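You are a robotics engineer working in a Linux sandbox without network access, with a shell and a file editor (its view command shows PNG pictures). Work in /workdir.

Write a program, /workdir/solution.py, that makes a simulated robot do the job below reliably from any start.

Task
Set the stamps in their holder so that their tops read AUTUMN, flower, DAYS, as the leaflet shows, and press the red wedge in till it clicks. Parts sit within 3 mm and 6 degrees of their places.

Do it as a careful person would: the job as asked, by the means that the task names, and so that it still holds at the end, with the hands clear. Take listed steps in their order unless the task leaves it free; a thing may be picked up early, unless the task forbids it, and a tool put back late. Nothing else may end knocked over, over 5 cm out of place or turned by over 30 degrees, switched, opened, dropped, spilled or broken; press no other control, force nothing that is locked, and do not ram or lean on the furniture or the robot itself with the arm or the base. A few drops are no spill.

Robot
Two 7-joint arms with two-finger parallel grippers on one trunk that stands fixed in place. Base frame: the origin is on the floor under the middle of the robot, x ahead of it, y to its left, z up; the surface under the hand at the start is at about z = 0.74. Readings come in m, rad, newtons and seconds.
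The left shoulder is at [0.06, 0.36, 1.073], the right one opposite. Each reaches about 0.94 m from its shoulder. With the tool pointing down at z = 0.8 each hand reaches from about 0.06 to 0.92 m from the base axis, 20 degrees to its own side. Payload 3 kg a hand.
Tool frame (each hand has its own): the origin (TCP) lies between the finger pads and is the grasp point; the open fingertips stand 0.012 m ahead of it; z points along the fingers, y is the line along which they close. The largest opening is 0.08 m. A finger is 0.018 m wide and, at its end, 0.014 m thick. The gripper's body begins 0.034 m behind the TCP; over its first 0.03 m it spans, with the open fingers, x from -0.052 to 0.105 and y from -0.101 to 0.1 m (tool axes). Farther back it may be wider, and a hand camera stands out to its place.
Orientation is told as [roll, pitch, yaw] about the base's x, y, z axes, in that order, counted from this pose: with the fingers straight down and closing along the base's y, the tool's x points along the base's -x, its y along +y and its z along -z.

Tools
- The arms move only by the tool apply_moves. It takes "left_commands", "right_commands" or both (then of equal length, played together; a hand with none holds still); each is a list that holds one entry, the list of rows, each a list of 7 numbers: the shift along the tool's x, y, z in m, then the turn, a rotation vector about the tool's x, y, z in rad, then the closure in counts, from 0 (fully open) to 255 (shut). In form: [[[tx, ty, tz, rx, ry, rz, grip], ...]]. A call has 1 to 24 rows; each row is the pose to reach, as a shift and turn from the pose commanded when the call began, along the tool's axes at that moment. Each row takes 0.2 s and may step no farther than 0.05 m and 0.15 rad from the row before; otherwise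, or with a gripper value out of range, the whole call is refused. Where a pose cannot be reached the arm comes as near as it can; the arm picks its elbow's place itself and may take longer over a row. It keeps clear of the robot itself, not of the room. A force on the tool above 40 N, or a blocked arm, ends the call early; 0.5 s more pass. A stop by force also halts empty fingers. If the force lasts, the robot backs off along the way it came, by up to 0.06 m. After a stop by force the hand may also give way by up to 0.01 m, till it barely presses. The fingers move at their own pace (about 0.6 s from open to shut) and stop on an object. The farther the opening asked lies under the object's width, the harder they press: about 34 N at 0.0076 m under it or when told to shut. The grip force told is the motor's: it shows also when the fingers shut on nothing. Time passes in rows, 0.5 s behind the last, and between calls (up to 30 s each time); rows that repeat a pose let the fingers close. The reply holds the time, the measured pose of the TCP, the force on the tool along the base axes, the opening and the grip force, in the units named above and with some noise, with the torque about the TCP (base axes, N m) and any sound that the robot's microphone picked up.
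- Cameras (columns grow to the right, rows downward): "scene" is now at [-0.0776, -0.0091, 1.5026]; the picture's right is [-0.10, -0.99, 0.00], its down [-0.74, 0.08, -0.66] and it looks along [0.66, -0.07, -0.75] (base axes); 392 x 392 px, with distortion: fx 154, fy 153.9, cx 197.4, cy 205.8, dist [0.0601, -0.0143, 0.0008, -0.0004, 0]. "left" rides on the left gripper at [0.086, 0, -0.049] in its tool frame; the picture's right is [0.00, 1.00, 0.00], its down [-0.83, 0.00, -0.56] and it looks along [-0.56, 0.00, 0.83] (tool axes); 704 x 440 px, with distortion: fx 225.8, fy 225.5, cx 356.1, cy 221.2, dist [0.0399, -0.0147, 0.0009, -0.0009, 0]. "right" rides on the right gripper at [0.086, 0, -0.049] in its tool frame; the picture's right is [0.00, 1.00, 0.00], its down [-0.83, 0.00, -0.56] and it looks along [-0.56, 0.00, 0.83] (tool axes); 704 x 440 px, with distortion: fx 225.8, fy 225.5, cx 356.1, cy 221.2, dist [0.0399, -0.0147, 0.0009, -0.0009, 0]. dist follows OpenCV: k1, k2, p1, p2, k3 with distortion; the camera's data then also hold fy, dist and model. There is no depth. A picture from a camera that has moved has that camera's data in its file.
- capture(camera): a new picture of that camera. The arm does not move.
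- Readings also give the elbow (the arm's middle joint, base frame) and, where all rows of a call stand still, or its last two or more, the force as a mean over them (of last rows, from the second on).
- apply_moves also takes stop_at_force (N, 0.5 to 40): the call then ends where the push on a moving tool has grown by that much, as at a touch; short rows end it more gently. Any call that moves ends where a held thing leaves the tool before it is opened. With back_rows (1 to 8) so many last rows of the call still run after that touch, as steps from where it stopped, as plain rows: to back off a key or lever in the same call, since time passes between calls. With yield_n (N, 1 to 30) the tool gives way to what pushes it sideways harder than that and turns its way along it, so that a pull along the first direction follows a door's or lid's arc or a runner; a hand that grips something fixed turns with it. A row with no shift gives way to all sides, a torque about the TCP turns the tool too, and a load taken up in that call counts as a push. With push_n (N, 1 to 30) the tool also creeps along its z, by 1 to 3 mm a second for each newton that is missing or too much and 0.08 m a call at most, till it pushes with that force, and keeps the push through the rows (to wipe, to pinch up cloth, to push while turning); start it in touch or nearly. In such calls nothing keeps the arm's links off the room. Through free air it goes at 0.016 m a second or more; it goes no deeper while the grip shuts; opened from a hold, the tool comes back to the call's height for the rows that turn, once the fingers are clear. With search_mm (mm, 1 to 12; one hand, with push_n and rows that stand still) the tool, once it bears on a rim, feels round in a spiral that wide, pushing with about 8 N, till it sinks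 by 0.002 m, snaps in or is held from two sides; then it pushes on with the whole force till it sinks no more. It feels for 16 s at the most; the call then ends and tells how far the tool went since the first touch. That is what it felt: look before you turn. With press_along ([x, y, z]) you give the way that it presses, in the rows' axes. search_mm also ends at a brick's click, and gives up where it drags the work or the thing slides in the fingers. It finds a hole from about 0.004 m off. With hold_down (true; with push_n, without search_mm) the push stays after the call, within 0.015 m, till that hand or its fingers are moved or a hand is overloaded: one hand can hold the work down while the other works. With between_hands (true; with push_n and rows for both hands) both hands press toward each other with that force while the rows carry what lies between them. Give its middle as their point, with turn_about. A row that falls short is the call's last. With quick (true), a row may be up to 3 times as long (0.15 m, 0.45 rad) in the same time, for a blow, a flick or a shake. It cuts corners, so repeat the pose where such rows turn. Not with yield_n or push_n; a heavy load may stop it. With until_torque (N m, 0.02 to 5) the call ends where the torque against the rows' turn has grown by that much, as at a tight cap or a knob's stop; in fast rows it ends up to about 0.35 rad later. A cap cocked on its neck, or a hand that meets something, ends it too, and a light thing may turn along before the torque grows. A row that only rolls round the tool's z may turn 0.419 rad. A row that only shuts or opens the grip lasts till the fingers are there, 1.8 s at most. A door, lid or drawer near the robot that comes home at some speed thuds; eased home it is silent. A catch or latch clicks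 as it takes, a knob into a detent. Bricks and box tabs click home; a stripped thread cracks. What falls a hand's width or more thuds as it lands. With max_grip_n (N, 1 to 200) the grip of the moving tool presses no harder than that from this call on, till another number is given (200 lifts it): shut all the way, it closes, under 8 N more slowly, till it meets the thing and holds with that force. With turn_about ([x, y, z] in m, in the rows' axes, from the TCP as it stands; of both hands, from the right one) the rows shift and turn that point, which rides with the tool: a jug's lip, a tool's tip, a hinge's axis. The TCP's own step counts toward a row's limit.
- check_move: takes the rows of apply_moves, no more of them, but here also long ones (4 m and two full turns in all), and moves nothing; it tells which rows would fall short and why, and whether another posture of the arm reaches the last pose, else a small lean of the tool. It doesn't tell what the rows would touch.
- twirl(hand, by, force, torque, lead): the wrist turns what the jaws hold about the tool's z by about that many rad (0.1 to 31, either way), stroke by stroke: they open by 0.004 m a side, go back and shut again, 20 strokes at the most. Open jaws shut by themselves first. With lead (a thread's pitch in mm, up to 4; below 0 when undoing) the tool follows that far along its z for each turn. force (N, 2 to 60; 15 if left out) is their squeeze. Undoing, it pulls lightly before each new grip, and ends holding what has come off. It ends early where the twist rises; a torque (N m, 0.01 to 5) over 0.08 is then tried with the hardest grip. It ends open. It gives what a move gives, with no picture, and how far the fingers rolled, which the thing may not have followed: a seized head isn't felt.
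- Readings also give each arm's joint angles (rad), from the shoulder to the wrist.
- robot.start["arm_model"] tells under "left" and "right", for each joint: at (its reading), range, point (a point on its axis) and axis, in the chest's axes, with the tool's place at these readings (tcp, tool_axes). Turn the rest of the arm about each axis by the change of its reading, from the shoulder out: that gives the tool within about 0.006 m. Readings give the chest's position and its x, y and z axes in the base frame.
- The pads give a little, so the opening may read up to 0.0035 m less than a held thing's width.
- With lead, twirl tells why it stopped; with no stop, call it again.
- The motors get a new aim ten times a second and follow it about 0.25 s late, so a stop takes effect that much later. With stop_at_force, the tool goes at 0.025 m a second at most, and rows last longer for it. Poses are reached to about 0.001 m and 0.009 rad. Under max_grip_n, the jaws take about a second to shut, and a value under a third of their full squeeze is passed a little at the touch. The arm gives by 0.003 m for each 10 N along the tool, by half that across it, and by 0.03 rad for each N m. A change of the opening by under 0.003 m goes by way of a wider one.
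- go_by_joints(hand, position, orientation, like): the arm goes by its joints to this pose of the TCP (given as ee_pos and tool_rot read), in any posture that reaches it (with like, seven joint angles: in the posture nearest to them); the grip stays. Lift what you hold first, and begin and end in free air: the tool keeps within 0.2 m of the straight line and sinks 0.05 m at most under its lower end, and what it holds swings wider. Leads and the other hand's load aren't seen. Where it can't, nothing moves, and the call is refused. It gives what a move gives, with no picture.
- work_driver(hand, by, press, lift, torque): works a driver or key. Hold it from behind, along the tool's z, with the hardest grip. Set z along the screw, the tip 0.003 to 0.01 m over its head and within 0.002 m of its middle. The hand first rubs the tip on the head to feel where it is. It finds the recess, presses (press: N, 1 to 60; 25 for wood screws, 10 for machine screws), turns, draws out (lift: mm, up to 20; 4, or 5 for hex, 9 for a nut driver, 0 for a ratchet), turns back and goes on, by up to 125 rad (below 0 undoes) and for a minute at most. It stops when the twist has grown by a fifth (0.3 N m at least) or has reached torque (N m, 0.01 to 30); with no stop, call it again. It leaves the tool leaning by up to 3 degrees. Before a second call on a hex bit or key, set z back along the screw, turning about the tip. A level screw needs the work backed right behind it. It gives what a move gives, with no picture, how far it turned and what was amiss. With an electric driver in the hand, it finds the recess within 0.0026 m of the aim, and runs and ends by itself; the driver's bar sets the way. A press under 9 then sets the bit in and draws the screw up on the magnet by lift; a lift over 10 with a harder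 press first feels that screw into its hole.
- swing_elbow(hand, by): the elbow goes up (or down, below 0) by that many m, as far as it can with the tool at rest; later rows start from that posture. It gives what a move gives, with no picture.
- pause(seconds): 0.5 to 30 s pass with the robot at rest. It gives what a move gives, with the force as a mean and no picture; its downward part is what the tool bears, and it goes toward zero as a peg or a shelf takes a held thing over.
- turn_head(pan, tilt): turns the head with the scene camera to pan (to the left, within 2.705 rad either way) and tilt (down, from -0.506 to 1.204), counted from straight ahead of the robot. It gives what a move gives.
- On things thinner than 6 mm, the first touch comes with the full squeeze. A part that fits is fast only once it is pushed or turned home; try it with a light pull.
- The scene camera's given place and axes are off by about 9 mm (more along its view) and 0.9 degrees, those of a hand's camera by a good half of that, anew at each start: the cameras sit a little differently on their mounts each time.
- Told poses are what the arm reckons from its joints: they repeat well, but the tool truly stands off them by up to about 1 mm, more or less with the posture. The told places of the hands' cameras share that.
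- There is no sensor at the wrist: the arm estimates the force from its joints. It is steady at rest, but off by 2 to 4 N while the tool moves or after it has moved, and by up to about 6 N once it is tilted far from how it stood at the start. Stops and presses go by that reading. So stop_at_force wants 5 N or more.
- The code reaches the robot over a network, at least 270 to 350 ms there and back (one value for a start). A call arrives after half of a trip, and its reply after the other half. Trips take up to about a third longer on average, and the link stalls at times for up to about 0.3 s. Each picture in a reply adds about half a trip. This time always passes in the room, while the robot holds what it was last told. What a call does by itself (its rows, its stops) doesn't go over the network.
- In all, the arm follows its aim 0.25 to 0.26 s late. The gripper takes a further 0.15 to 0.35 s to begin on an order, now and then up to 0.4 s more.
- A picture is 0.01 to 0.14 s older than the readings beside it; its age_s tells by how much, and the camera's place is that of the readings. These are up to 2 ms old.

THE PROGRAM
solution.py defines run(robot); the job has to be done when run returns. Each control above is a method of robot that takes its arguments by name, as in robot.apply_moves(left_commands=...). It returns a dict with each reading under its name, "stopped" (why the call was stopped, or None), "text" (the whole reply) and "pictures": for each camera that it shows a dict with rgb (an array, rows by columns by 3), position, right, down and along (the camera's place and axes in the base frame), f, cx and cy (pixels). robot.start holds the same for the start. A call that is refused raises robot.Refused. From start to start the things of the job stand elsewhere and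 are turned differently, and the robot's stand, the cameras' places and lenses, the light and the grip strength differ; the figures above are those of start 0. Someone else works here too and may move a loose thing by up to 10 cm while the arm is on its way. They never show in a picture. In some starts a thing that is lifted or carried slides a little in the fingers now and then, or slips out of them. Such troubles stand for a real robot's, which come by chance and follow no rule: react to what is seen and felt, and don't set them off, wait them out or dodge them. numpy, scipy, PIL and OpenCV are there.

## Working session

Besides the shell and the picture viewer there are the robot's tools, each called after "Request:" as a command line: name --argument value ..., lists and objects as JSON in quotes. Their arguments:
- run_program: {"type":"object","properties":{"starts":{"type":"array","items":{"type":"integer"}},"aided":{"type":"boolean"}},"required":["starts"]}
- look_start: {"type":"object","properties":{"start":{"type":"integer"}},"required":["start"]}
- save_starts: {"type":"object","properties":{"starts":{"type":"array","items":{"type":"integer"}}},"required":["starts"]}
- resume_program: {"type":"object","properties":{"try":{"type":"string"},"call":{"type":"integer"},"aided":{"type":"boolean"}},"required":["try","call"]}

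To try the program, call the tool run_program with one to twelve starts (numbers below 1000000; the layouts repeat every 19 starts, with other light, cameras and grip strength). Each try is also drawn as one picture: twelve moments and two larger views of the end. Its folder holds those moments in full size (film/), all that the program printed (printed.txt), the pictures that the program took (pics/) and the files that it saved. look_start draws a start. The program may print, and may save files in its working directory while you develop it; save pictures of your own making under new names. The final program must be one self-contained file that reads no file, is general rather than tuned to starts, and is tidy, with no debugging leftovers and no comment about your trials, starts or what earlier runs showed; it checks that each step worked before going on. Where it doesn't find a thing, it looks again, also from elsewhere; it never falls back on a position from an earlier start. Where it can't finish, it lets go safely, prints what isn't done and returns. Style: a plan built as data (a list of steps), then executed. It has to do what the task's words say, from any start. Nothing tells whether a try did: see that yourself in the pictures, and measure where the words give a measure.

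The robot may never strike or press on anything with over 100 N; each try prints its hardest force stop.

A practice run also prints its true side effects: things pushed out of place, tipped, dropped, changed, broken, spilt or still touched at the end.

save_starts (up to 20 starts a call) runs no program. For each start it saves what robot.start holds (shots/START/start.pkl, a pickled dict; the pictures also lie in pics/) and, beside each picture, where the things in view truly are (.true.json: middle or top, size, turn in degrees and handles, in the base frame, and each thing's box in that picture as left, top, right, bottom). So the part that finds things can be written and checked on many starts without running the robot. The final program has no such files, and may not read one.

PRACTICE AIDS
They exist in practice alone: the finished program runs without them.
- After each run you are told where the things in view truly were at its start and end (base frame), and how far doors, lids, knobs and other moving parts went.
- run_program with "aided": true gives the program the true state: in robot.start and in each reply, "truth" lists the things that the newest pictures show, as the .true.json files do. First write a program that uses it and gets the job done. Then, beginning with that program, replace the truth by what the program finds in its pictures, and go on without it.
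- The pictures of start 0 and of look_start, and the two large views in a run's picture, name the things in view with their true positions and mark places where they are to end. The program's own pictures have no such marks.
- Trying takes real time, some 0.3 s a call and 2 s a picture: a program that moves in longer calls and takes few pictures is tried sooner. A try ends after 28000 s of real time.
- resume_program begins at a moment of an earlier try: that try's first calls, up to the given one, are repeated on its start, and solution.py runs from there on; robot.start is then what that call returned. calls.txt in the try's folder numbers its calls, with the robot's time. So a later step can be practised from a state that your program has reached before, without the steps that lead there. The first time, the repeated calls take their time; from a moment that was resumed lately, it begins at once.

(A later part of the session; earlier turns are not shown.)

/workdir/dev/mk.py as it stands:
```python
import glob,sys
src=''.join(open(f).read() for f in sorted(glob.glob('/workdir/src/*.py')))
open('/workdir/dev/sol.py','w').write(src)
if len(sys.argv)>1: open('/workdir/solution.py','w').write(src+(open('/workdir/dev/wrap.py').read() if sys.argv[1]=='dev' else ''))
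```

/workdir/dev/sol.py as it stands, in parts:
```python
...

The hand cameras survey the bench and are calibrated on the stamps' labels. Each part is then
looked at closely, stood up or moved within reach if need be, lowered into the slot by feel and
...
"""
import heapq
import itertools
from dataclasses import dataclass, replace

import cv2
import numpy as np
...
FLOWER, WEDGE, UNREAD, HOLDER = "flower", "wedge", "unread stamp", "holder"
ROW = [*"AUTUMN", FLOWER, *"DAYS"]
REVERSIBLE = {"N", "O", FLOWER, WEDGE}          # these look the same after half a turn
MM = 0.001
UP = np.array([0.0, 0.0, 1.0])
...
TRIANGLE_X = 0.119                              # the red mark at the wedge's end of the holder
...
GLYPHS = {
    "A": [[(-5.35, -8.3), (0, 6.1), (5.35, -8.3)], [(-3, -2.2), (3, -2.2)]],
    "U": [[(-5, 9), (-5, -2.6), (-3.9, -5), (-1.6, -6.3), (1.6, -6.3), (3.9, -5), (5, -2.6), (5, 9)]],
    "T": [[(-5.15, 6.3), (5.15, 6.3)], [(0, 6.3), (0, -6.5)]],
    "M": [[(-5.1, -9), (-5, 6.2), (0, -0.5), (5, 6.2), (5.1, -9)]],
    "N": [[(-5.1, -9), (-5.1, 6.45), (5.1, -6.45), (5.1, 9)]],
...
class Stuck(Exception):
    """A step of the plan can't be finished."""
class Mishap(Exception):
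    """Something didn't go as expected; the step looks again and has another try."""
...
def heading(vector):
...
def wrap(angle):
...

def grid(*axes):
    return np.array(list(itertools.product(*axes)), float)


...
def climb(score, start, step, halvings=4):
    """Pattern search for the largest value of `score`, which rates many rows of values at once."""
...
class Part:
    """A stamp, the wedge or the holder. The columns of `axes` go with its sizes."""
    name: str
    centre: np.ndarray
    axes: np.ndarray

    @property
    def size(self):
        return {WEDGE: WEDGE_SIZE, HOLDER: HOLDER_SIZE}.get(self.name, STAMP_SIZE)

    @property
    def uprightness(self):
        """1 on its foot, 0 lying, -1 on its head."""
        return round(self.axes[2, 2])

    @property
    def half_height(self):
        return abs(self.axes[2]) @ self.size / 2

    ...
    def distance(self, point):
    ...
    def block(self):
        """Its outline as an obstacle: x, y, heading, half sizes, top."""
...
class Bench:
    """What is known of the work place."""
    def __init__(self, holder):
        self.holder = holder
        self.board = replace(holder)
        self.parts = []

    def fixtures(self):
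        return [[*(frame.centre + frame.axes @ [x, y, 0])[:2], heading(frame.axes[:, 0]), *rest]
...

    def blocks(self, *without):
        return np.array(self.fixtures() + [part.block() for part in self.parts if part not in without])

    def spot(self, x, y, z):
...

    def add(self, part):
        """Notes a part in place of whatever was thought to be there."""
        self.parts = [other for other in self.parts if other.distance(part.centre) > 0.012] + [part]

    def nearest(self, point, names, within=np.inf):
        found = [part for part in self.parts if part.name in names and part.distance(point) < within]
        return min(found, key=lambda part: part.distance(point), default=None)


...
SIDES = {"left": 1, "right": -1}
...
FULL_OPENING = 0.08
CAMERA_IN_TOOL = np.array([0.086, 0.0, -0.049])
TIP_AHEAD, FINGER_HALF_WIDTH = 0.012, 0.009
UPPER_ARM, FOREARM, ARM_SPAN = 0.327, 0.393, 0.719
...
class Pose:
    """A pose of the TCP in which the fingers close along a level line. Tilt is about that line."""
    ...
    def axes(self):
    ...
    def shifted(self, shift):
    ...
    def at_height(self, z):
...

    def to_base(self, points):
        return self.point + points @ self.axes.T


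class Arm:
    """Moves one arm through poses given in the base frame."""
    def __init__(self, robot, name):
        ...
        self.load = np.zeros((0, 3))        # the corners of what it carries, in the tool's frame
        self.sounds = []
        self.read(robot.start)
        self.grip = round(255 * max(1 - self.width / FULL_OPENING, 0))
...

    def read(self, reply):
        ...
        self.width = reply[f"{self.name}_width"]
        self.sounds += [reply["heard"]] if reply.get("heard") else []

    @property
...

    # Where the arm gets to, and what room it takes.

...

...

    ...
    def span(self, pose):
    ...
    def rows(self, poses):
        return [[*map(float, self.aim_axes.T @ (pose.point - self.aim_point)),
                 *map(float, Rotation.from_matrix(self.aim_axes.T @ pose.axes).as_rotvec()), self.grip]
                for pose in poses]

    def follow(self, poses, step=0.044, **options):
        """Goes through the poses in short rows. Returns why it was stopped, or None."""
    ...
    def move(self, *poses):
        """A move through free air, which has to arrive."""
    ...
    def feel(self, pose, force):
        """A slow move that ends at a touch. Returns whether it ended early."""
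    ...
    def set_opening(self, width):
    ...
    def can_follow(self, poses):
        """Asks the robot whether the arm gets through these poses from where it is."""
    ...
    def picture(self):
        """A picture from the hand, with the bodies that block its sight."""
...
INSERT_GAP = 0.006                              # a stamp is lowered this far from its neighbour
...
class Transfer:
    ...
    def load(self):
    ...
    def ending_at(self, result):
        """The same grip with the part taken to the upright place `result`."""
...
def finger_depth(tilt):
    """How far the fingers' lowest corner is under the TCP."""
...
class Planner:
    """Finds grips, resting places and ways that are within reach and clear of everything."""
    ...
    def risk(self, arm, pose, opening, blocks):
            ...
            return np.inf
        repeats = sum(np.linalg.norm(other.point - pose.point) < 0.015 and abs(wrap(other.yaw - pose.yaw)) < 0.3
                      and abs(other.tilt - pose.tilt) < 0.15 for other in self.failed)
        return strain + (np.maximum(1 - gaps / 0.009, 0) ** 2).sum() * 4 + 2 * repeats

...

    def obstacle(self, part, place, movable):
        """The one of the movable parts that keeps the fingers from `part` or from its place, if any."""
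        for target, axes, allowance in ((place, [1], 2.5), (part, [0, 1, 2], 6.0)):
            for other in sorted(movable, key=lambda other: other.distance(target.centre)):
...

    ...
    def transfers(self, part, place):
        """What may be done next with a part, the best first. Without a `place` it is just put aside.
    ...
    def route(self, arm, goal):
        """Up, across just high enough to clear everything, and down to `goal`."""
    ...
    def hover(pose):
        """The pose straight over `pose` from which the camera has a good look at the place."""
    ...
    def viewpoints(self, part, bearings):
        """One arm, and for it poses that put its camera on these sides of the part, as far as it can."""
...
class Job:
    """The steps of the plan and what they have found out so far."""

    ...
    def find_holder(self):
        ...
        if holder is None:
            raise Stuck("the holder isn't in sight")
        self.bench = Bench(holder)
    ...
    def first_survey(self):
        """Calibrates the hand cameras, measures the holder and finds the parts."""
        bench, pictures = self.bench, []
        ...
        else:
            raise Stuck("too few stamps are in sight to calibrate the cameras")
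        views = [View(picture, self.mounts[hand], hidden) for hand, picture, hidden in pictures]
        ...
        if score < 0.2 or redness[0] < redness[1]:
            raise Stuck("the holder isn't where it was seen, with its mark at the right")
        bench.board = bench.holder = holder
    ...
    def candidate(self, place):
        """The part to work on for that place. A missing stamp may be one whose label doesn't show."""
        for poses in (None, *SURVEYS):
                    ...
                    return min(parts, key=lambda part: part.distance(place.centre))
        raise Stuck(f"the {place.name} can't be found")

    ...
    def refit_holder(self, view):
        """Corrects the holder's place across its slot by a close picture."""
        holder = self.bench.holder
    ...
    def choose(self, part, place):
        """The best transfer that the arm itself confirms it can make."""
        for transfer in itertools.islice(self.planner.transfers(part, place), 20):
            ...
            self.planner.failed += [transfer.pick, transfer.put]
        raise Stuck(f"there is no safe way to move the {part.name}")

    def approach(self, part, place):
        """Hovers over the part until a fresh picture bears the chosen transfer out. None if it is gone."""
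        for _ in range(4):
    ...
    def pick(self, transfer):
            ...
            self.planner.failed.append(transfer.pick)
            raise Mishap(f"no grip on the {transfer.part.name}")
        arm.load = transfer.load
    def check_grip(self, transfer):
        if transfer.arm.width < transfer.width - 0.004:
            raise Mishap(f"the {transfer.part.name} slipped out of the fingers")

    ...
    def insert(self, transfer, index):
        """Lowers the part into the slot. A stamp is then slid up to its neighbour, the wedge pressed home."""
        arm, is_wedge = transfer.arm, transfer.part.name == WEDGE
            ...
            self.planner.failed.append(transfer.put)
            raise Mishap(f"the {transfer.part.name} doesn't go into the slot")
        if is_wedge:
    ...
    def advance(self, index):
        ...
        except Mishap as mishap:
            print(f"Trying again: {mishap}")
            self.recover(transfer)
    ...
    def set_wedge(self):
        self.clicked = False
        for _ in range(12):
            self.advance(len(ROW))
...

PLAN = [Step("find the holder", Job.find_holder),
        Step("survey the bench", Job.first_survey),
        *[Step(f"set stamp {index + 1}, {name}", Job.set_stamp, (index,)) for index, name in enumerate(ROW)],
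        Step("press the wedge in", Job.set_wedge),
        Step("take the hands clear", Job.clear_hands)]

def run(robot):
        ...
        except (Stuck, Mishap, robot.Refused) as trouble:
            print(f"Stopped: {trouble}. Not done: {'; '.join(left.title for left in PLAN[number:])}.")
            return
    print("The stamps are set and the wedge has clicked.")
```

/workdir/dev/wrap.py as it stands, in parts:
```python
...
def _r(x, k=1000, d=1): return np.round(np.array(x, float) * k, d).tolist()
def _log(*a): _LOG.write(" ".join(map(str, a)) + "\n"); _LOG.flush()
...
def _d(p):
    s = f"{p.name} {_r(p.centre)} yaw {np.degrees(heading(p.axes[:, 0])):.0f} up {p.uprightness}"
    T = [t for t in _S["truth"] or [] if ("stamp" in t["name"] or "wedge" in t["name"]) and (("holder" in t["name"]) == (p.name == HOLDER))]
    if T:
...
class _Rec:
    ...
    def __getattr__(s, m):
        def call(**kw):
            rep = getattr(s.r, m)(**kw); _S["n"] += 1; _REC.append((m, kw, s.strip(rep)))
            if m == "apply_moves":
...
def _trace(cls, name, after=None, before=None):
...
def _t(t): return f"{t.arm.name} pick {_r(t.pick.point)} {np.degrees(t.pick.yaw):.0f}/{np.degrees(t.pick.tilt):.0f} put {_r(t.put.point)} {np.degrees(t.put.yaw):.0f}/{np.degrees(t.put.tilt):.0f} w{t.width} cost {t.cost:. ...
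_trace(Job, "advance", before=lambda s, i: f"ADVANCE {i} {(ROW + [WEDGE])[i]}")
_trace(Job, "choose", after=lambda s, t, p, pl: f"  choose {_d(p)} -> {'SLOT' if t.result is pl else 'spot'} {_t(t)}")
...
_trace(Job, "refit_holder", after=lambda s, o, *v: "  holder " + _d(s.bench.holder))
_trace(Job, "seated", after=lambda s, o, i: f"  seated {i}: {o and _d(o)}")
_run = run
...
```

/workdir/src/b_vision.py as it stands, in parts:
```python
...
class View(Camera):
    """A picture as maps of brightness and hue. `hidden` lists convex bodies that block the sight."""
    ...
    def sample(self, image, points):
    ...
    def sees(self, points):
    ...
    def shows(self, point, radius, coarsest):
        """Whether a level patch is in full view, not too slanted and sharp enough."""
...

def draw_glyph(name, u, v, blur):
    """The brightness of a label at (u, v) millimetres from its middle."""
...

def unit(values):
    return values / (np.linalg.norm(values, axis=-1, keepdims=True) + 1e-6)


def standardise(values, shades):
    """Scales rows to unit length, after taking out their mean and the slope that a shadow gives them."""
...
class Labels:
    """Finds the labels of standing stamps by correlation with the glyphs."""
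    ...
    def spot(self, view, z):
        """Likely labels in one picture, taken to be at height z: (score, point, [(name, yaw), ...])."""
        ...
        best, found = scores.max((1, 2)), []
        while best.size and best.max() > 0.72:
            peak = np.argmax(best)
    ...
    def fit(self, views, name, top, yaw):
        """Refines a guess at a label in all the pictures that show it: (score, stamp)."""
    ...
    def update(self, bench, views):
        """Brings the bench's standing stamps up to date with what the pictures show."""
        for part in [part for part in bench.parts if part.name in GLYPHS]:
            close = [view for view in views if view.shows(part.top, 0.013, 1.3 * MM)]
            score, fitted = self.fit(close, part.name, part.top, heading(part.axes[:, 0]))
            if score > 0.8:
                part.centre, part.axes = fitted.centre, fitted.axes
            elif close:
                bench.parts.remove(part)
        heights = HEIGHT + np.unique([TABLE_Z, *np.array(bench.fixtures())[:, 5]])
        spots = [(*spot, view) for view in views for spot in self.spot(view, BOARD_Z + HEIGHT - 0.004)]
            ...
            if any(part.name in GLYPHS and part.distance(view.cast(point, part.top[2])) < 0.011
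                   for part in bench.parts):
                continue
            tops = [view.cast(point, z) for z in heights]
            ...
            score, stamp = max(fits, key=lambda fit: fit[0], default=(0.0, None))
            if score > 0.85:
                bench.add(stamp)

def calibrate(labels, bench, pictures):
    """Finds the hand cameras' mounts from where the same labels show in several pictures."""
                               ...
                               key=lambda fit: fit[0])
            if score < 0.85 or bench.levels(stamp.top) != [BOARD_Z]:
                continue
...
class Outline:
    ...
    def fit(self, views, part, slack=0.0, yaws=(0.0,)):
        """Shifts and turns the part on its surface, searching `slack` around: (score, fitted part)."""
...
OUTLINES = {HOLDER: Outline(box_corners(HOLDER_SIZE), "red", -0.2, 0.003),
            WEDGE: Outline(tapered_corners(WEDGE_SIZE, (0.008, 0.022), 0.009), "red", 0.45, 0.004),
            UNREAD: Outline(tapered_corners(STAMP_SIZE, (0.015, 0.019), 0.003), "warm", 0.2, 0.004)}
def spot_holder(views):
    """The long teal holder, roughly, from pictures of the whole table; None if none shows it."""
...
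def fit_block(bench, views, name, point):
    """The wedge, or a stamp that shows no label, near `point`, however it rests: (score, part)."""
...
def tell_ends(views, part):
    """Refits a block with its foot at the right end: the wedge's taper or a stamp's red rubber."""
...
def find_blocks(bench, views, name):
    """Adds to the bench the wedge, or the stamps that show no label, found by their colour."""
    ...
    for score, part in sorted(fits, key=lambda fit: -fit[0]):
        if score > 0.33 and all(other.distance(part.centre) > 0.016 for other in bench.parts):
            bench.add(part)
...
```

```bash
cd /workdir && python3 - <<'E'
import pickle,numpy as np
rec=pickle.load(open('runs/007_start18/rec.pkl','rb'))
for n in (147,148,156):
    m,kw,rep=rec[n]; print(n,np.round(list(kw.values())[0][0],2).tolist()); print(rep['text'][:700]); 
print([k for k in rep]); print(rec[145][2]['right_joint angles'])
print({k:[j['range'] for j in v['joints']] if 'joints' in v else v for k,v in rec[0][2]['arm_model'].items()})
E
```

```text
147 [[-0.01, -0.0, -0.01, -0.09, -0.16, -1.05, 140.0], [-0.02, -0.0, -0.02, -0.37, -0.21, -2.08, 140.0], [-0.03, -0.0, -0.03, 0.81, -0.01, 3.02, 140.0], [-0.03, -0.0, 0.07, 0.81, -0.01, 3.02, 140.0], [-0.03, -0.0, -0.03, 0.81, -0.01, 3.02, 140.0]]
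right hand would fall short: row 3, 4, 5 (row 3: joint 2, 7 at its end (1 is at the shoulder); short by 0.003 m and 1.065 rad; another posture of the arm reaches the last pose)
148 [[-0.01, -0.0, -0.01, -0.09, -0.16, -1.05, 140.0], [-0.02, -0.0, -0.02, -0.37, -0.21, -2.08, 140.0], [-0.03, -0.0, -0.03, 0.81, -0.01, 3.02, 140.0], [-0.03, -0.0, 0.07, 0.81, -0.01, 3.02, 140.0], [-0.03, -0.0, -0.03, 0.81, -0.01, 3.02, 140.0]]
right hand would fall short: row 3, 4, 5 (row 3: joint 2, 7 at its end (1 is at the shoulder); short by 0.003 m and 1.065 rad; another posture of the arm reaches the last pose)
156 [[-0.01, -0.0, -0.01, -0.09, -0.16, -1.05, 140.0], [-0.02, -0.0, -0.02, -0.37, -0.21, -2.08, 140.0], [-0.03, -0.0, -0.03, 0.81, -0.01, 3.02, 140.0], [-0.03, -0.0, 0.07, 0.81, -0.01, 3.02, 140.0], [-0.03, -0.0, -0.03, 0.81, -0.01, 3.02, 140.0]]
right hand would fall short: row 3, 4, 5 (row 3: joint 2, 7 at its end (1 is at the shoulder); short by 0.003 m and 1.065 rad; another posture of the arm reaches the last pose)
['stopped', 'text', 'right hand would fall short', 'truth', 'pictures']
[-0.293, 0.572, 0.276, 1.958, -0.244, 0.637, 0.794]
{'left': {'at': [0.05323, -0.17767, 0.06458, 2.28603, 0.01309, 1.03341, 0.1103], 'range': [[-2.86234, 2.86234], [-1.72788, 1.72788], [-2.86234, 2.86234], [0.10472, 3.03687], [-2.86234, 2.86234], [-0.57596, 3.12414], [-3.64774, 2.07694]], 'point': [[0.06, 0.36, 0.0], [0.06, 0.36, 0.0], [0.0042, 0.363, 0.311], [0.0848, 0.3533, 0.3256], [0.4545, 0.3114, 0.1997], [0.4545, 0.3114, 0.1997], [0.5419, 0.3017, 0.0927]], 'axis': [[0.0, 0.0, -1.0], [0.0532, 0.9986, 0.0], [0.1765, -0.0094, -0.9842], [0.1166, 0.9931, 0.0114], [-0.8536, 0.0943, 0.5123], [0.1099, 0.9939, 0.0001], [0.0004, -0.0002, 1.0]], 'slides': [False, False, False, False, False, False,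 False], 'tcp': [0.5419, 0.3017, -0.0073], 'tool_axes': [[-1.0, -0.0002, 0.0004], [-0.0002, 1.0, 0.0002], [-0.0004, 0.0002, -1.0]]}, 'right': {'at': [0.33126, -0.05306, 0.07959, 2.20435, 0.00506, 0.991, 0.40736], 'range': [[-2.86234, 2.86234], [-1.72788, 1.72788], [-2.86234, 2.86234], [0.10472, 3.03687], [-2.86234, 2.86234], [-0.57596, 3.12414], [-3.64774, 2.07694]], 'point': [[0.06, -0.36, 0.0], [0.06, -0.36, 0.0], [0.0441, -0.3655, 0.3156], [0.1197, -0.3325, 0.3199], [0.4558, -0.1868, 0.1783], [0.4558, -0.1868, 0.1783], [0.5365, -0.1519, 0.0712]], 'axis': [[0.0, 0.0, 1.0], [-0.3253, 0.9456, 0.0], [-0.0502, -0.0173, 0.9986], [-0.3993, 0.9168, -0.0042], [0.7675, 0.3318, -0.5485], [-0.3968, 0.9179, 0.0], [-0.0007, -0.0003, -1.0]], 'slides': [False, False, False, False, False, False, False], 'tcp': [0.5364, -0.152, -0.0288], 'tool_axes': [[-1.0, -0.0007, 0.0007], [-0.0007, 1.0, -0.0003], [-0.0007, -0.0003, -1.0]]}}
```

```bash
cd /workdir && python3 - <<'E'
import pickle,numpy as np,glob,json
for r in ('7','18'):
    rec=pickle.load(open(f'runs/007_start{r}/rec.pkl','rb'))
    print(r,[(n,m,rep.get('heard')) for n,(m,kw,rep) in enumerate(rec) if rep.get('heard')])
    print({str(rep['stopped'])[:110] for m,kw,rep in rec if rep.get('stopped')})
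print([k for k in rec[3][2]])
import collections
for s in range(19):
    T={}
    for f in glob.glob(f'shots/{s}/**/*.true.json',recursive=True)+glob.glob(f'shots/{s}/*.true.json'):
        d=json.load(open(f)); d=d if isinstance(d,list) else d.get('things',d)
        for t in d: T[(t['name'],tuple(t['centre']))]=t
    print(s,[(t['name'],t['tilt']) for t in T.values() if t.get('tilt',0)>5 and 'leaflet' not in t['name']],end='; ')
E
grep -n -B1 -A7 "snap" runs/007_start7/log.txt | cut -c1-200
```

```text
7 [(396, 'apply_moves', 'snap')]
{'stopped in row 13 (left hand): the force on the tool changed by as much as was asked; the commanded pose now l', 'stopped in row 12 (right hand): the force on the tool changed by as much as was asked; the commanded pose now ', 'stopped in row 13 (right hand): the force on the tool changed by as much as was asked; the commanded pose now ', 'stopped in row 12 (left hand): the force on the tool changed by as much as was asked; the commanded pose now l', 'stopped in row 3 (left hand): the force on the tool changed by as much as was asked; the commanded pose now li'}
18 []
{'stopped in row 6 (right hand): the force on the tool changed by as much as was asked; the commanded pose now l', 'stopped in row 5 (right hand): the force on the tool changed by as much as was asked; the commanded pose now l', 'stopped in row 13 (left hand): the force on the tool changed by as much as was asked; the commanded pose now l', 'stopped in row 12 (right hand): the force on the tool changed by as much as was asked; the commanded pose now ', 'stopped in row 11 (left hand): the force on the tool changed by as much as was asked; the commanded pose now l', 'stopped in row 13 (right hand): the force on the tool changed by as much as was asked; the commanded pose now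 ', 'stopped in row 2 (right hand): the force on the tool changed by as much as was asked; the commanded pose now l', 'stopped in row 7 (right hand): the force on the tool changed by as much as was asked; the commanded pose now l', 'stopped in row 4 (left hand): the force on the tool changed by as much as was asked; the commanded pose now li', 'stopped in row 7 (left hand): the force on the tool changed by as much as was asked; the commanded pose now li', 'stopped in row 19 (left hand): the force on the tool changed by as much as was asked; the commanded pose now l', 'stopped in row 3 (left hand): the force on the tool changed by as much as was asked; the commanded pose now li'}
['stopped', 'text', 'taken', 'truth', 'pictures']
0 [('letter d stamp', 90), ('flower stamp', 90)]; 1 []; 2 [('letter t stamp', 90)]; 3 [('letter m stamp', 90), ('letter u stamp', 90)]; 4 []; 5 []; 6 [('letter s stamp', 90)]; 7 [('letter a stamp', 90), ('locking wedge', 90)]; 8 []; 9 []; 10 [('flower stamp', 90)]; 11 []; 12 []; 13 []; 14 [('letter y stamp', 90), ('flower stamp', 90)]; 15 []; 16 []; 17 []; 18 [('flower stamp', 90)]; 433-    #395 632s r n1 p[754.3, -25.2, 854.2] r[0.0, -0.0, 90.0] f[-0.4, 0.1, -1.8] w21.4 q4,7=1.091,-0.913 
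434:    #396 636s r n13 F p[755.1, -24.1, 799.5] r[-0.0, -0.0, 90.0] f[0.2, 0.8, 0.9] w21.4 q4,7=1.056,-0.915 {'stopped': 'touch', 'heard': 'snap'}
435-    #397 637s r n1 p[755.1, -25.6, 799.3] r[0.0, 0.0, 90.0] f[-0.6, -1.2, 0.5] w31.3 q4,7=1.044,-0.918 
436-    #398 638s r n2 p[755.3, -25.6, 855.8] r[0.0, 0.0, 90.0] f[-0.5, -1.6, -0.3] w31.3 q4,7=1.075,-0.923 
437-    #399 pic 71 {'camera': 'right'}
438-    #400 644s r n18 p[352.1, -501.3, 1001.0] r[-0.0, 0.0, 0.0] f[-0.4, -0.6, -1.1] w31.3 q4,7=2.85,-0.588 
439-    #401 645s l n1 p[349.0, 499.0, 1001.2] r[0.0, 0.0, 0.0] f[-0.4, 1.1, 0.0] w31.3 q4,7=2.84,-0.819 
440-    #402 646s r n1 p[351.8, -501.4, 1001.0] r[-0.0, 0.0, 0.0] f[-0.9, -0.4, -0.9] w31.3 q4,7=2.852,-0.59 
441-END real 771 cpu 30
```

```bash
cd /workdir && python3 - <<'E'
def sub(f,*pairs):
    s=open(f).read()
    for a,b in pairs:
        assert s.count(a)==1,(f,a,s.count(a))
        s=s.replace(a,b)
    open(f,'w').write(s)
sub('src/a_head.py',
("import itertools\nfrom dataclasses","import itertools\nfrom collections import Counter\nfrom dataclasses"),
("        self.parts = []\n\n    def fixtures","        self.row = []           # the stamps that stand in their places, from the first on\n        self.parts = []         # all other parts\n\n    def fixtures"),
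("""    def blocks(self, *without):
        return np.array(self.fixtures() + [part.block() for part in self.parts if part not in without])
""","""    def blocks(self, *without):
        return np.array(self.fixtures() + [part.block() for part in self.row + self.parts if part not in without])
"""),
("""    def nearest(self, point, names, within=np.inf):
        found = [part for part in self.parts if part.name in names and part.distance(point) < within]
        return min(found, key=lambda part: part.distance(point), default=None)
""","""    def forget(self, part):
        self.parts = [other for other in self.parts if other is not part]

    def named(self, name):
        return [part for part in self.parts if part.name == name]

    def missing_stamps(self):
        \"\"\"How many stamps of the row have been seen neither with their label up nor otherwise.\"\"\"
        unseen = Counter(ROW) - Counter(part.name for part in self.row + self.parts)
        return sum(unseen.values()) - len(self.named(UNREAD))
"""))
sub('src/b_vision.py',
("best.max() > 0.72","best.max() > 0.78"),
("""        for part in [part for part in bench.parts if part.name in GLYPHS]:
            close = [view for view in views if view.shows(part.top, 0.013, 1.3 * MM)]
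            score, fitted = self.fit(close, part.name, part.top, heading(part.axes[:, 0]))
            if score > 0.8:
                part.centre, part.axes = fitted.centre, fitted.axes
            elif close:
                bench.parts.remove(part)
""","""        for part in [part for part in bench.row + bench.parts if part.name in GLYPHS]:
            close = [view for view in views if view.shows(part.top, 0.013, 1.3 * MM)]
            score, fitted = self.fit(close, part.name, part.top, heading(part.axes[:, 0]))
            if score > STILL_THERE:
                part.centre, part.axes = fitted.centre, fitted.axes
            elif close:
                bench.forget(part)
"""),
("                   for part in bench.parts):\n                continue","                   for part in bench.row + bench.parts):\n                continue"),
("            if score > 0.85:\n                bench.add(stamp)","            if score > READABLE:\n                bench.add(stamp)"),
("if score < 0.85 or bench.levels","if score < READABLE or bench.levels"),
("def draw_glyph(name, u, v, blur):","READABLE, STILL_THERE = 0.905, 0.86     # correlations at which a label counts as read, and as seen again\n\n\ndef draw_glyph(name, u, v, blur):"),
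("> 0.016 for other in bench.parts):","> 0.016 for other in bench.row + bench.parts):"))
sub('src/c_arm.py',
("""        return [[*map(float, self.aim_axes.T @ (pose.point - self.aim_point)),
                 *map(float, Rotation.from_matrix(self.aim_axes.T @ pose.axes).as_rotvec()), self.grip]
                for pose in poses]
""","""        rows, before = [], np.zeros(3)
        for pose in poses:
            short = Rotation.from_matrix(self.aim_axes.T @ pose.axes).as_rotvec()
            before = min(short, short - 2 * np.pi * unit(short), key=lambda way: np.linalg.norm(way - before))
            rows.append([*map(float, self.aim_axes.T @ (pose.point - self.aim_point)), *map(float, before), self.grip])
        return rows
"""),
("""        self.sounds += [reply["heard"]] if reply.get("heard") else []
""","""        self.clicked = self.clicked or any(word in str(reply.get("heard")) for word in ("snap", "click"))
"""),
("        self.sounds = []\n","        self.clicked = False\n"),
("""    def to_base(self, points):""","""    def near(self, other, distance, angle):
        return (np.linalg.norm(other.point - self.point) < distance
                and max(abs(other.yaw - self.yaw), abs(other.tilt - self.tilt)) < angle)

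    def to_base(self, points):"""))
sub('src/d_plan.py',
("""        repeats = sum(np.linalg.norm(other.point - pose.point) < 0.015 and abs(wrap(other.yaw - pose.yaw)) < 0.3
                      and abs(other.tilt - pose.tilt) < 0.15 for other in self.failed)
""","""        repeats = sum(pose.near(other, 0.015, 0.15) for other in self.failed)
"""))
s=open('src/b_vision.py').read()
s=s.replace('''def unit(values):
    return values / (np.linalg.norm(values, axis=-1, keepdims=True) + 1e-6)


''','')
open('src/b_vision.py','w').write(s)
sub('src/a_head.py',("def grid(*axes):","def unit(rows):\n    return rows / (np.linalg.norm(rows, axis=-1, keepdims=True) + 1e-9)\n\n\ndef grid(*axes):"))
E
cat > src/e_job.py <<'E'

# ------------------------------------------------------------------ the job

# Camera poses for the left hand, mirrored for the right: ahead of and beside the board's middle,
# height, yaw, tilt. The second set looks from elsewhere and takes in the table round the board.
SURVEYS = [[(-0.18, 0.30, 0.99, 0.0, 0.35), (-0.02, 0.30, 0.98, 0.0, 0.1), (-0.03, 0.07, 0.97, 0.0, 0.0),
            (-0.16, 0.08, 0.98, 0.0, 0.6), (-0.02, 0.22, 0.91, -1.57, 0.0), (0.03, 0.16, 0.92, -2.95, 0.0)],
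           [(-0.03, 0.43, 0.97, 0.0, 0.2), (-0.24, 0.40, 0.97, 0.0, 0.5), (-0.28, 0.14, 0.97, 0.0, 0.5),
            (-0.10, 0.17, 0.95, 0.0, 0.3), (-0.07, 0.02, 0.93, 0.0, 0.0), (0.04, 0.30, 0.93, -1.57, 0.0),
            (0.02, 0.10, 0.93, -2.6, 0.0)]]
TOUCH_N, WEDGE_N, PRESS_N = 7, 14, 25
TRIES = 14      # transfers that may be spent on one place in the row


class Job:
    """The steps of the plan and what they have found out so far."""

    def __init__(self, robot):
        self.robot = robot
        self.arms = [Arm(robot, name) for name in SIDES]
        self.labels = Labels()
        self.bench = self.planner = self.mounts = None
        self.current = None     # the transfer that is under way

    # Looking.

    def make_way(self, arm):
        for other in self.arms:
            if other is not arm and not other.pose.near(other.rest, 0.02, 0.1):
                other.move(*self.planner.route(other, other.rest))

    def travel(self, arm, goal):
        self.make_way(arm)
        arm.move(*self.planner.route(arm, goal))

    def views(self, pictures):
        return [View(picture, self.mounts[hand], hidden) for hand, picture, hidden in pictures]

    def look(self, arm):
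        views = self.views([arm.picture()])
        self.labels.update(self.bench, views)
        return views[0]

    def look_around(self, part, bearings):
        arm, poses = self.planner.viewpoints(part, bearings)
        pictures = []
        for pose in poses:
            self.travel(arm, pose)
            pictures.append(arm.picture())
        views = self.views(pictures)
        self.labels.update(self.bench, views)
        return views

    def surveys(self):
        """Takes one set of pictures of the bench after the other, and each time yields all so far."""
        pictures, middle = [], self.bench.spot(0, 0, 0)
        for poses in SURVEYS:
            for arm, (ahead, beside, z, yaw, tilt) in itertools.product(self.arms, poses):
                pose = Pose(middle + [ahead, arm.side * beside, z], arm.side * yaw, tilt)
                pose = pose.shifted(-pose.axes @ CAMERA_IN_TOOL)
                if arm.span(pose) < ARM_SPAN - 0.006:
                    arm.set_opening(FULL_OPENING)
                    self.make_way(arm)
                    if arm.follow(self.planner.route(arm, pose)) is None:
                        pictures.append(arm.picture())
            yield pictures

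    def take_stock(self, views):
        self.bench.parts = [part for part in self.bench.parts if part.name in GLYPHS]
        self.labels.update(self.bench, views)
        find_blocks(self.bench, views, WEDGE)
        find_blocks(self.bench, views, UNREAD)

    def find(self, place):
        """The part to work on for that place. A missing stamp may be one whose label doesn't show."""
        bench, surveys = self.bench, self.surveys()
        while not bench.named(place.name) and (place.name == WEDGE or bench.missing_stamps() > 0):
            pictures = next(surveys, None)
            if pictures is None:
                break
            self.take_stock(self.views(pictures))
        parts = bench.named(place.name) or bench.named(UNREAD) * (place.name != WEDGE)
        if not parts:
            raise Stuck(f"the {place.name} can't be found")
        return min(parts, key=lambda part: part.distance(place.centre))

    def inspect(self, part):
        """Looks at a part that shows no label from all sides, to see how it rests and where its foot is."""
        views = self.look_around(part, part.block()[2] + np.arange(4) * np.pi / 2)
        if part not in self.bench.parts:
            return None
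        self.bench.forget(part)
        score, part = fit_block(self.bench, views, part.name, part.centre)
        if score < 0.27:
            return None
        part = tell_ends(views, part)[1]
        if part.name == UNREAD and part.uprightness == 1:
            return None
        self.bench.add(part)
        return part

    def refit_holder(self, view):
        """Corrects the holder's place across its slot by a close picture."""
        holder = self.bench.holder

        def score(shifts):
            return OUTLINES[HOLDER].score([view], holder.centre + shifts * holder.axes[:, 1],
                                          np.tile(holder.axes, (len(shifts), 1, 1)))

        shift, value = climb(score, [0.0], [0.7 * MM], 3)
        if value > 0.15 and abs(shift[0]) < 0.003:
            self.bench.holder = replace(holder, centre=holder.centre + shift * holder.axes[:, 1])

    # Handling.

    def next_place(self):
        """Where the next part goes, allowing for how the last stamp of the row was seen to stand."""
        bench = self.bench
        place = bench.place(len(bench.row))
        if bench.row:
            along = place.axes[:, 0]
            off = (bench.row[-1].centre - bench.place(len(bench.row) - 1).centre) @ along
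            place.centre = place.centre + np.clip(off / (1 + (place.name == WEDGE)), -0.002, 0.002) * along
        return place

    def choose(self, part, place):
        """The best transfer that the arm itself confirms it can make."""
        for transfer in itertools.islice(self.planner.transfers(part, place), 20):
            self.make_way(transfer.arm)
            beyond = next((pose for pose in (transfer.pick, transfer.put)
                           if not transfer.arm.can_follow([self.planner.hover(pose), pose])), None)
            if beyond is None:
                return transfer
            self.planner.failed.append(beyond)
        raise Stuck(f"there is no safe way to move the {part.name}")

    def approach(self, part, place):
        """Hovers over the part until a fresh picture bears the chosen transfer out. None if it is gone."""
        transfer = self.choose(part, place)
        for _ in range(3):
            planned, arm = transfer, transfer.arm
            arm.set_opening(transfer.opening)
            self.travel(arm, self.planner.hover(transfer.pick))
            view = self.look(arm)
            if part.name not in GLYPHS and view.shows(part.centre, 0.01, 1.2 * MM):
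                if OUTLINES[part.name].fit([view], part)[0] < 0.2:
                    self.bench.forget(part)
            if part not in self.bench.parts:
                return None
            transfer = self.choose(part, place)
            if transfer.arm is arm and transfer.pick.near(planned.pick, 0.01, 0.3):
                break
        return transfer

    def pick(self, transfer):
        arm = transfer.arm
        arm.set_opening(transfer.opening)
        self.travel(arm, self.planner.hover(transfer.pick))
        blocked = arm.feel(transfer.pick, TOUCH_N)
        if not blocked:
            arm.set_opening(0.0)
        if blocked or abs(arm.width - (transfer.width - 0.001)) > 0.002:
            self.planner.failed.append(transfer.pick)
            raise Mishap(f"no grip on the {transfer.part.name}")
        arm.load = transfer.load
        self.bench.forget(transfer.part)

    @staticmethod
    def check_grip(transfer):
        if transfer.arm.width < transfer.width - 0.004:
            raise Mishap(f"the {transfer.part.name} slipped out of the fingers")

    def let_go(self, arm):
        """Opens the fingers a little and lifts them clear."""
        if arm.is_shut:
            arm.set_opening(arm.width + 0.010)
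        arm.load = np.zeros((0, 3))
        clear = self.planner.hover(arm.pose.at_height(min(arm.point[2], 0.8)))
        if clear.point[2] > arm.point[2]:
            arm.move(clear)

    def set_down(self, transfer):
        arm = transfer.arm
        self.look(arm)
        if any(part.distance(transfer.result.centre) < 0.04 for part in self.bench.parts):
            raise Mishap("something has come to stand on the free spot")
        arm.feel(transfer.put.shifted(-0.006 * UP), TOUCH_N)
        self.check_grip(transfer)
        if arm.point[2] > transfer.put.point[2] + 0.012:
            self.bench.add(replace(transfer.result, name=UNREAD))
            raise Mishap("something lies on the free spot")
        self.let_go(arm)
        self.bench.add(transfer.result)
        if transfer.result.name == UNREAD and transfer.result.uprightness == 1:
            self.inspect(transfer.result)

    def insert(self, transfer):
        """Lowers the part into the slot. A stamp is then slid up to its neighbour, the wedge pressed home."""
        arm, is_wedge = transfer.arm, transfer.part.name == WEDGE
        self.refit_holder(self.look(arm))
        transfer = transfer.ending_at(self.next_place())
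        along, across = transfer.result.axes.T[:2]
        arm.clicked = False
        for aside in (0.0, 0.0015, -0.0015):
            entry = transfer.put.shifted(aside * across + (0 if is_wedge else INSERT_GAP) * along)
            arm.move(entry.at_height(arm.pose.point[2]))
            arm.feel(entry.shifted(-0.007 * UP), WEDGE_N if is_wedge else TOUCH_N)
            self.check_grip(transfer)
            if arm.point[2] < entry.point[2] + 0.010:
                break
            arm.move(arm.pose.shifted(0.012 * UP))
        else:
            self.planner.failed.append(transfer.put)
            raise Mishap(f"the {transfer.part.name} doesn't go into the slot")
        if not is_wedge:
            arm.feel(arm.pose.shifted(0.0007 * UP - (INSERT_GAP + 0.006) * along), TOUCH_N)
        self.let_go(arm)
        self.bench.add(transfer.result)
        if is_wedge:
            self.press_home(transfer)
        else:
            self.look(arm)

    def press_home(self, transfer):
        """If the wedge hasn't clicked yet, presses on its top with the shut fingers."""
        arm, wedge = transfer.arm, transfer.result
        if not arm.clicked:
            home = replace(transfer.put, point=wedge.top + UP * finger_depth(transfer.put.tilt))
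            home.point[:2] -= (home.axes @ [FINGER_HALF_WIDTH * -np.sign(home.tilt), 0, TIP_AHEAD])[:2]
            arm.set_opening(0.0)
            self.travel(arm, self.planner.hover(home))
            arm.feel(home.shifted(-0.006 * UP), PRESS_N)
            self.let_go(arm)
        if not arm.clicked:
            raise Stuck("the wedge is in the slot but doesn't click")
        self.bench.forget(wedge)
        self.bench.row.append(wedge)

    def recover(self):
        """Puts back what is still held, and lifts the open hand clear."""
        transfer, self.current = self.current, None
        if transfer:
            arm = transfer.arm
            if len(arm.load) and arm.width > transfer.width - 0.004:
                arm.follow(self.planner.route(arm, self.planner.hover(transfer.pick)))
                arm.feel(transfer.pick.shifted(-0.004 * UP), TOUCH_N)
                self.bench.add(transfer.part)
            self.let_go(arm)
            self.look(arm)

    def advance(self):
        """Takes the part that is due one transfer nearer to its place, or moves aside what is in its way."""
        place = self.next_place()
        part = self.find(place)
        obstacle = self.planner.obstacle(part, place)
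        if obstacle:
            part, place = obstacle, None
        part = part if part.name in GLYPHS else self.inspect(part)
        transfer = self.current = part and self.approach(part, place)
        if transfer:
            self.pick(transfer)
            self.travel(transfer.arm, self.planner.hover(transfer.put))
            self.check_grip(transfer)
            (self.insert if transfer.result is place else self.set_down)(transfer)
            self.current = None

    # The steps.

    def find_holder(self):
        holder = spot_holder([View(picture) for picture in self.robot.start["pictures"].values()])
        for pan, tilt in ((0.0, 0.85), (0.4, 0.8), (-0.4, 0.8)):
            if holder is None:
                for arm in self.arms:
                    arm.move(arm.rest.at_height(1.1))
                self.robot.turn_head(pan=pan, tilt=tilt)
                holder = spot_holder([View(self.robot.capture(camera="scene")["pictures"]["scene"])])
        if holder is None:
            raise Stuck("the holder isn't in sight")
        self.bench = Bench(holder)
        self.planner = Planner(self.bench, self.arms)

    def survey_bench(self):
        """Calibrates the hand cameras, measures the holder and finds the parts."""
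        bench = self.bench
        for pictures in self.surveys():
            views = [View(picture, hidden=hidden) for _, picture, hidden in pictures]
            bench.board = bench.holder = OUTLINES[HOLDER].fit(views, bench.holder, 0.03, (-0.05, 0, 0.05))[1]
            self.mounts = calibrate(self.labels, bench, pictures)
            if self.mounts:
                break
        else:
            raise Stuck("too few stamps are in sight to calibrate the cameras")
        views = self.views(pictures)
        score, holder = OUTLINES[HOLDER].fit(views, bench.holder, 0.006)
        ends = holder.top + np.outer([TRIANGLE_X, -TRIANGLE_X], holder.axes[:, 0])
        redness = np.max([view.sample(view.red, ends) * view.sees(ends) for view in views], axis=0)
        if score < 0.2 or redness[0] < redness[1]:
            raise Stuck("the holder isn't where it was seen, with its mark at the right")
        bench.board = bench.holder = holder
        self.take_stock(views)

    def fill_place(self, index):
        """Works on until the part of that number has been seen, or heard, to be in its place."""
        bench = self.bench
        for _ in range(TRIES):
            try:
                self.advance()
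            except Mishap as mishap:
                print(f"Trying again: {mishap}")
                self.recover()
            for stamp in [part for part in bench.parts if part.name in GLYPHS and bench.is_seated(part, index)]:
                bench.forget(stamp)
                bench.row.append(stamp)
            if len(bench.row) > index:
                return
        raise Stuck(f"the {bench.place(index).name} won't go to its place")

    def check_row(self):
        """Reads the whole row once more before it is locked."""
        bench, views = self.bench, []
        across = heading(bench.holder.axes[:, 1]) + np.pi
        for index, stamp in enumerate(bench.row):
            for bearings in ([], [across], [across - 1.0, across + 1.0]):
                views += self.look_around(bench.place(min(index + 2, len(ROW) - 1)), bearings) if bearings else []
                close = [view for view in views if view.shows(stamp.top, 0.010, 1.3 * MM)]
                score, seen = self.labels.fit(close, stamp.name, stamp.top, heading(stamp.axes[:, 0]))
                if score > STILL_THERE and bench.is_seated(seen, index):
                    break
            else:
                raise Stuck(f"stamp {index + 1}, {stamp.name}, is no longer seen in its place")

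    def clear_hands(self):
        self.recover()
        for arm in self.arms:
            arm.move(*self.planner.route(arm, arm.rest))


@dataclass
class Step:
    title: str
    action: Callable
    arguments: tuple = ()


PLAN = [Step("find the holder", Job.find_holder),
        Step("survey the bench", Job.survey_bench),
        *[Step(f"set stamp {index + 1}, {name}", Job.fill_place, (index,)) for index, name in enumerate(ROW)],
        Step("check the row", Job.check_row),
        Step("press the wedge in", Job.fill_place, (len(ROW),)),
        Step("take the hands clear", Job.clear_hands)]


def run(robot):
    job, troubles = Job(robot), (Stuck, Mishap, robot.Refused)
    for number, step in enumerate(PLAN):
        try:
            step.action(job, *step.arguments)
        except troubles as trouble:
            print(f"Stopped: {trouble}. Not done: {'; '.join(left.title for left in PLAN[number:])}.")
            if job.planner:
                with contextlib.suppress(*troubles):
                    job.clear_hands()
            return
    print("The stamps are set and the wedge has clicked.")
E
python3 - <<'E'
def sub(f,*pairs):
    s=open(f).read()
    for a,b in pairs:
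        assert s.count(a)==1,(f,a,s.count(a))
        s=s.replace(a,b)
    open(f,'w').write(s)
sub('/workdir/src/a_head.py',
("import heapq\n","import contextlib\nimport heapq\n"),
("from dataclasses import dataclass, replace\n","from dataclasses import dataclass, replace\nfrom typing import Callable\n"),
("    def add(self, part):","""    def is_seated(self, stamp, index):
        place = self.place(index)
        straight = stamp.axes[:, 0] @ place.axes[:, 0]
        return (stamp.name == place.name and stamp.distance(place.centre) < 0.004
                and abs(stamp.centre[2] - place.centre[2]) < 0.002
                and (abs(straight) if stamp.name in REVERSIBLE else straight) > 0.995)

    def add(self, part):"""))
sub('/workdir/src/c_arm.py',
("    # Where the arm gets to, and what room it takes.","    @property\n    def is_shut(self):\n        return self.grip == 255\n\n    # Where the arm gets to, and what room it takes."))
sub('/workdir/src/d_plan.py',
('''    def obstacle(self, part, place, movable):
        """The one of the movable parts that keeps the fingers from `part` or from its place, if any."""
''','''    def obstacle(self, part, place):
        """The part of the job, if any, that keeps the fingers from `part` or from its place."""
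        movable = [other for other in self.bench.parts if other.name in [*ROW, WEDGE, UNREAD]]
'''))
sub('/workdir/dev/wrap.py',
('''_trace(Job, "advance", before=lambda s, i: f"ADVANCE {i} {(ROW + [WEDGE])[i]}")''','''_trace(Job, "advance", before=lambda s: f"ADVANCE {len(s.bench.row)} {(ROW + [WEDGE])[len(s.bench.row)]} t={_S['clock']:.0f}")'''),
('''_trace(Job, "seated", after=lambda s, o, i: f"  seated {i}: {o and _d(o)}")''','''_trace(Job, "fill_place", after=lambda s, o, i: f"  seated {i}: {_d(s.bench.row[i])}")
_trace(Job, "check_row", before=lambda s: "CHECK_ROW", after=lambda s, o: "ROW " + " ".join(f"{p.name}{_r((p.centre - s.bench.place(i).centre)[:2])}" for i, p in enumerate(s.bench.row)))
_forget = Bench.forget
def _f(s, p):
    if p in s.parts and _tb.extract_stack()[-2].name in ("update", "approach"): _log("  lost", _d(p))
    _forget(s, p)
Bench.forget = _f'''),
('''_S["n"] += 1; _REC''','''_S["n"] += 1; _S["clock"] = rep.get("clock", _S["clock"]); _REC'''),
('''if ("stamp" in t["name"] or "wedge" in t["name"]) and''','''if t["name"].startswith(("letter", "flower", "locking", "stamp holder")) and'''))
E
cd /workdir; python3 dev/mk.py dev; python3 -c "
import ast;ast.parse(open('solution.py').read())"; python3 -m pyflakes dev/sol.py 2>&1 | head; python3 - <<'E'
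import sys; sys.path.insert(0,'/workdir/dev')
from sol import *
for t in (-.4,.4):
    p=Pose(np.zeros(3),0.3,t); print([(s,(p.axes@[s*FINGER_HALF_WIDTH,0,TIP_AHEAD])[2].round(4)) for s in (-1,1)],-np.sign(t),finger_depth(t))
E
```

```text
python3.13: No module named pyflakes
[(-1, np.float64(-0.0075)), (1, np.float64(-0.0146))] 1.0 0.014557497008812476
[(-1, np.float64(-0.0146)), (1, np.float64(-0.0075))] -1.0 0.014557497008812476
```

```bash
cd /workdir && python3 - <<'E'
def sub(f,*pairs):
    s=open(f).read()
    for a,b in pairs:
        assert s.count(a)==1,(f,a,s.count(a))
        s=s.replace(a,b)
    open(f,'w').write(s)
sub('src/e_job.py',
("""                self.advance()
            except Mishap as mishap:
                print(f"Trying again: {mishap}")
                self.recover()
""","""                (self.recover if self.current else self.advance)()
            except Mishap as mishap:
                print(f"Trying again: {mishap}")
"""),
("""        transfer, self.current = self.current, None
        if transfer:
            arm = transfer.arm
            if len(arm.load) and arm.width > transfer.width - 0.004:
                arm.follow(self.planner.route(arm, self.planner.hover(transfer.pick)))
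                arm.feel(transfer.pick.shifted(-0.004 * UP), TOUCH_N)
                self.bench.add(transfer.part)
            self.let_go(arm)
            self.look(arm)
""","""        transfer, arm = self.current, self.current.arm
        if len(arm.load) and arm.width > transfer.width - 0.004:
            self.travel(arm, self.planner.hover(transfer.pick))
            arm.feel(transfer.pick.shifted(-0.004 * UP), TOUCH_N)
            self.bench.add(transfer.part)
        self.let_go(arm)
        self.current = None
        self.look(arm)
"""),
("        self.recover()\n        for arm in self.arms:","        if self.current:\n            self.recover()\n        for arm in self.arms:"),
("TRIES = 14      # transfers that may be spent on one place in the row","TRIES = 20      # transfers and recoveries that may be spent on one place in the row"))
E
python3 dev/mk.py dev; cat > dev/s.sh <<'E'
#!/bin/bash
# summary of a run's logs
for d in /workdir/runs/$1_start*; do echo "== $(basename $d) adv $(grep -c ADVANCE $d/log.txt) stock $(grep -c STOCK $d/log.txt) checks $(grep -c 'CHECK [lr]' $d/log.txt) $(tail -1 $d/log.txt)"; grep -E "MISHAP|lost|^ROW|Traceback|Error|heard|'stopped': '[^t]" $d/log.txt | grep -v "MISHAP in \(advance\|choose\|inspect\|fill\)XX" | cut -c1-${2:-230} | head -${3:-10}; done
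E
chmod +x dev/s.sh
```

```text
(no output)
```

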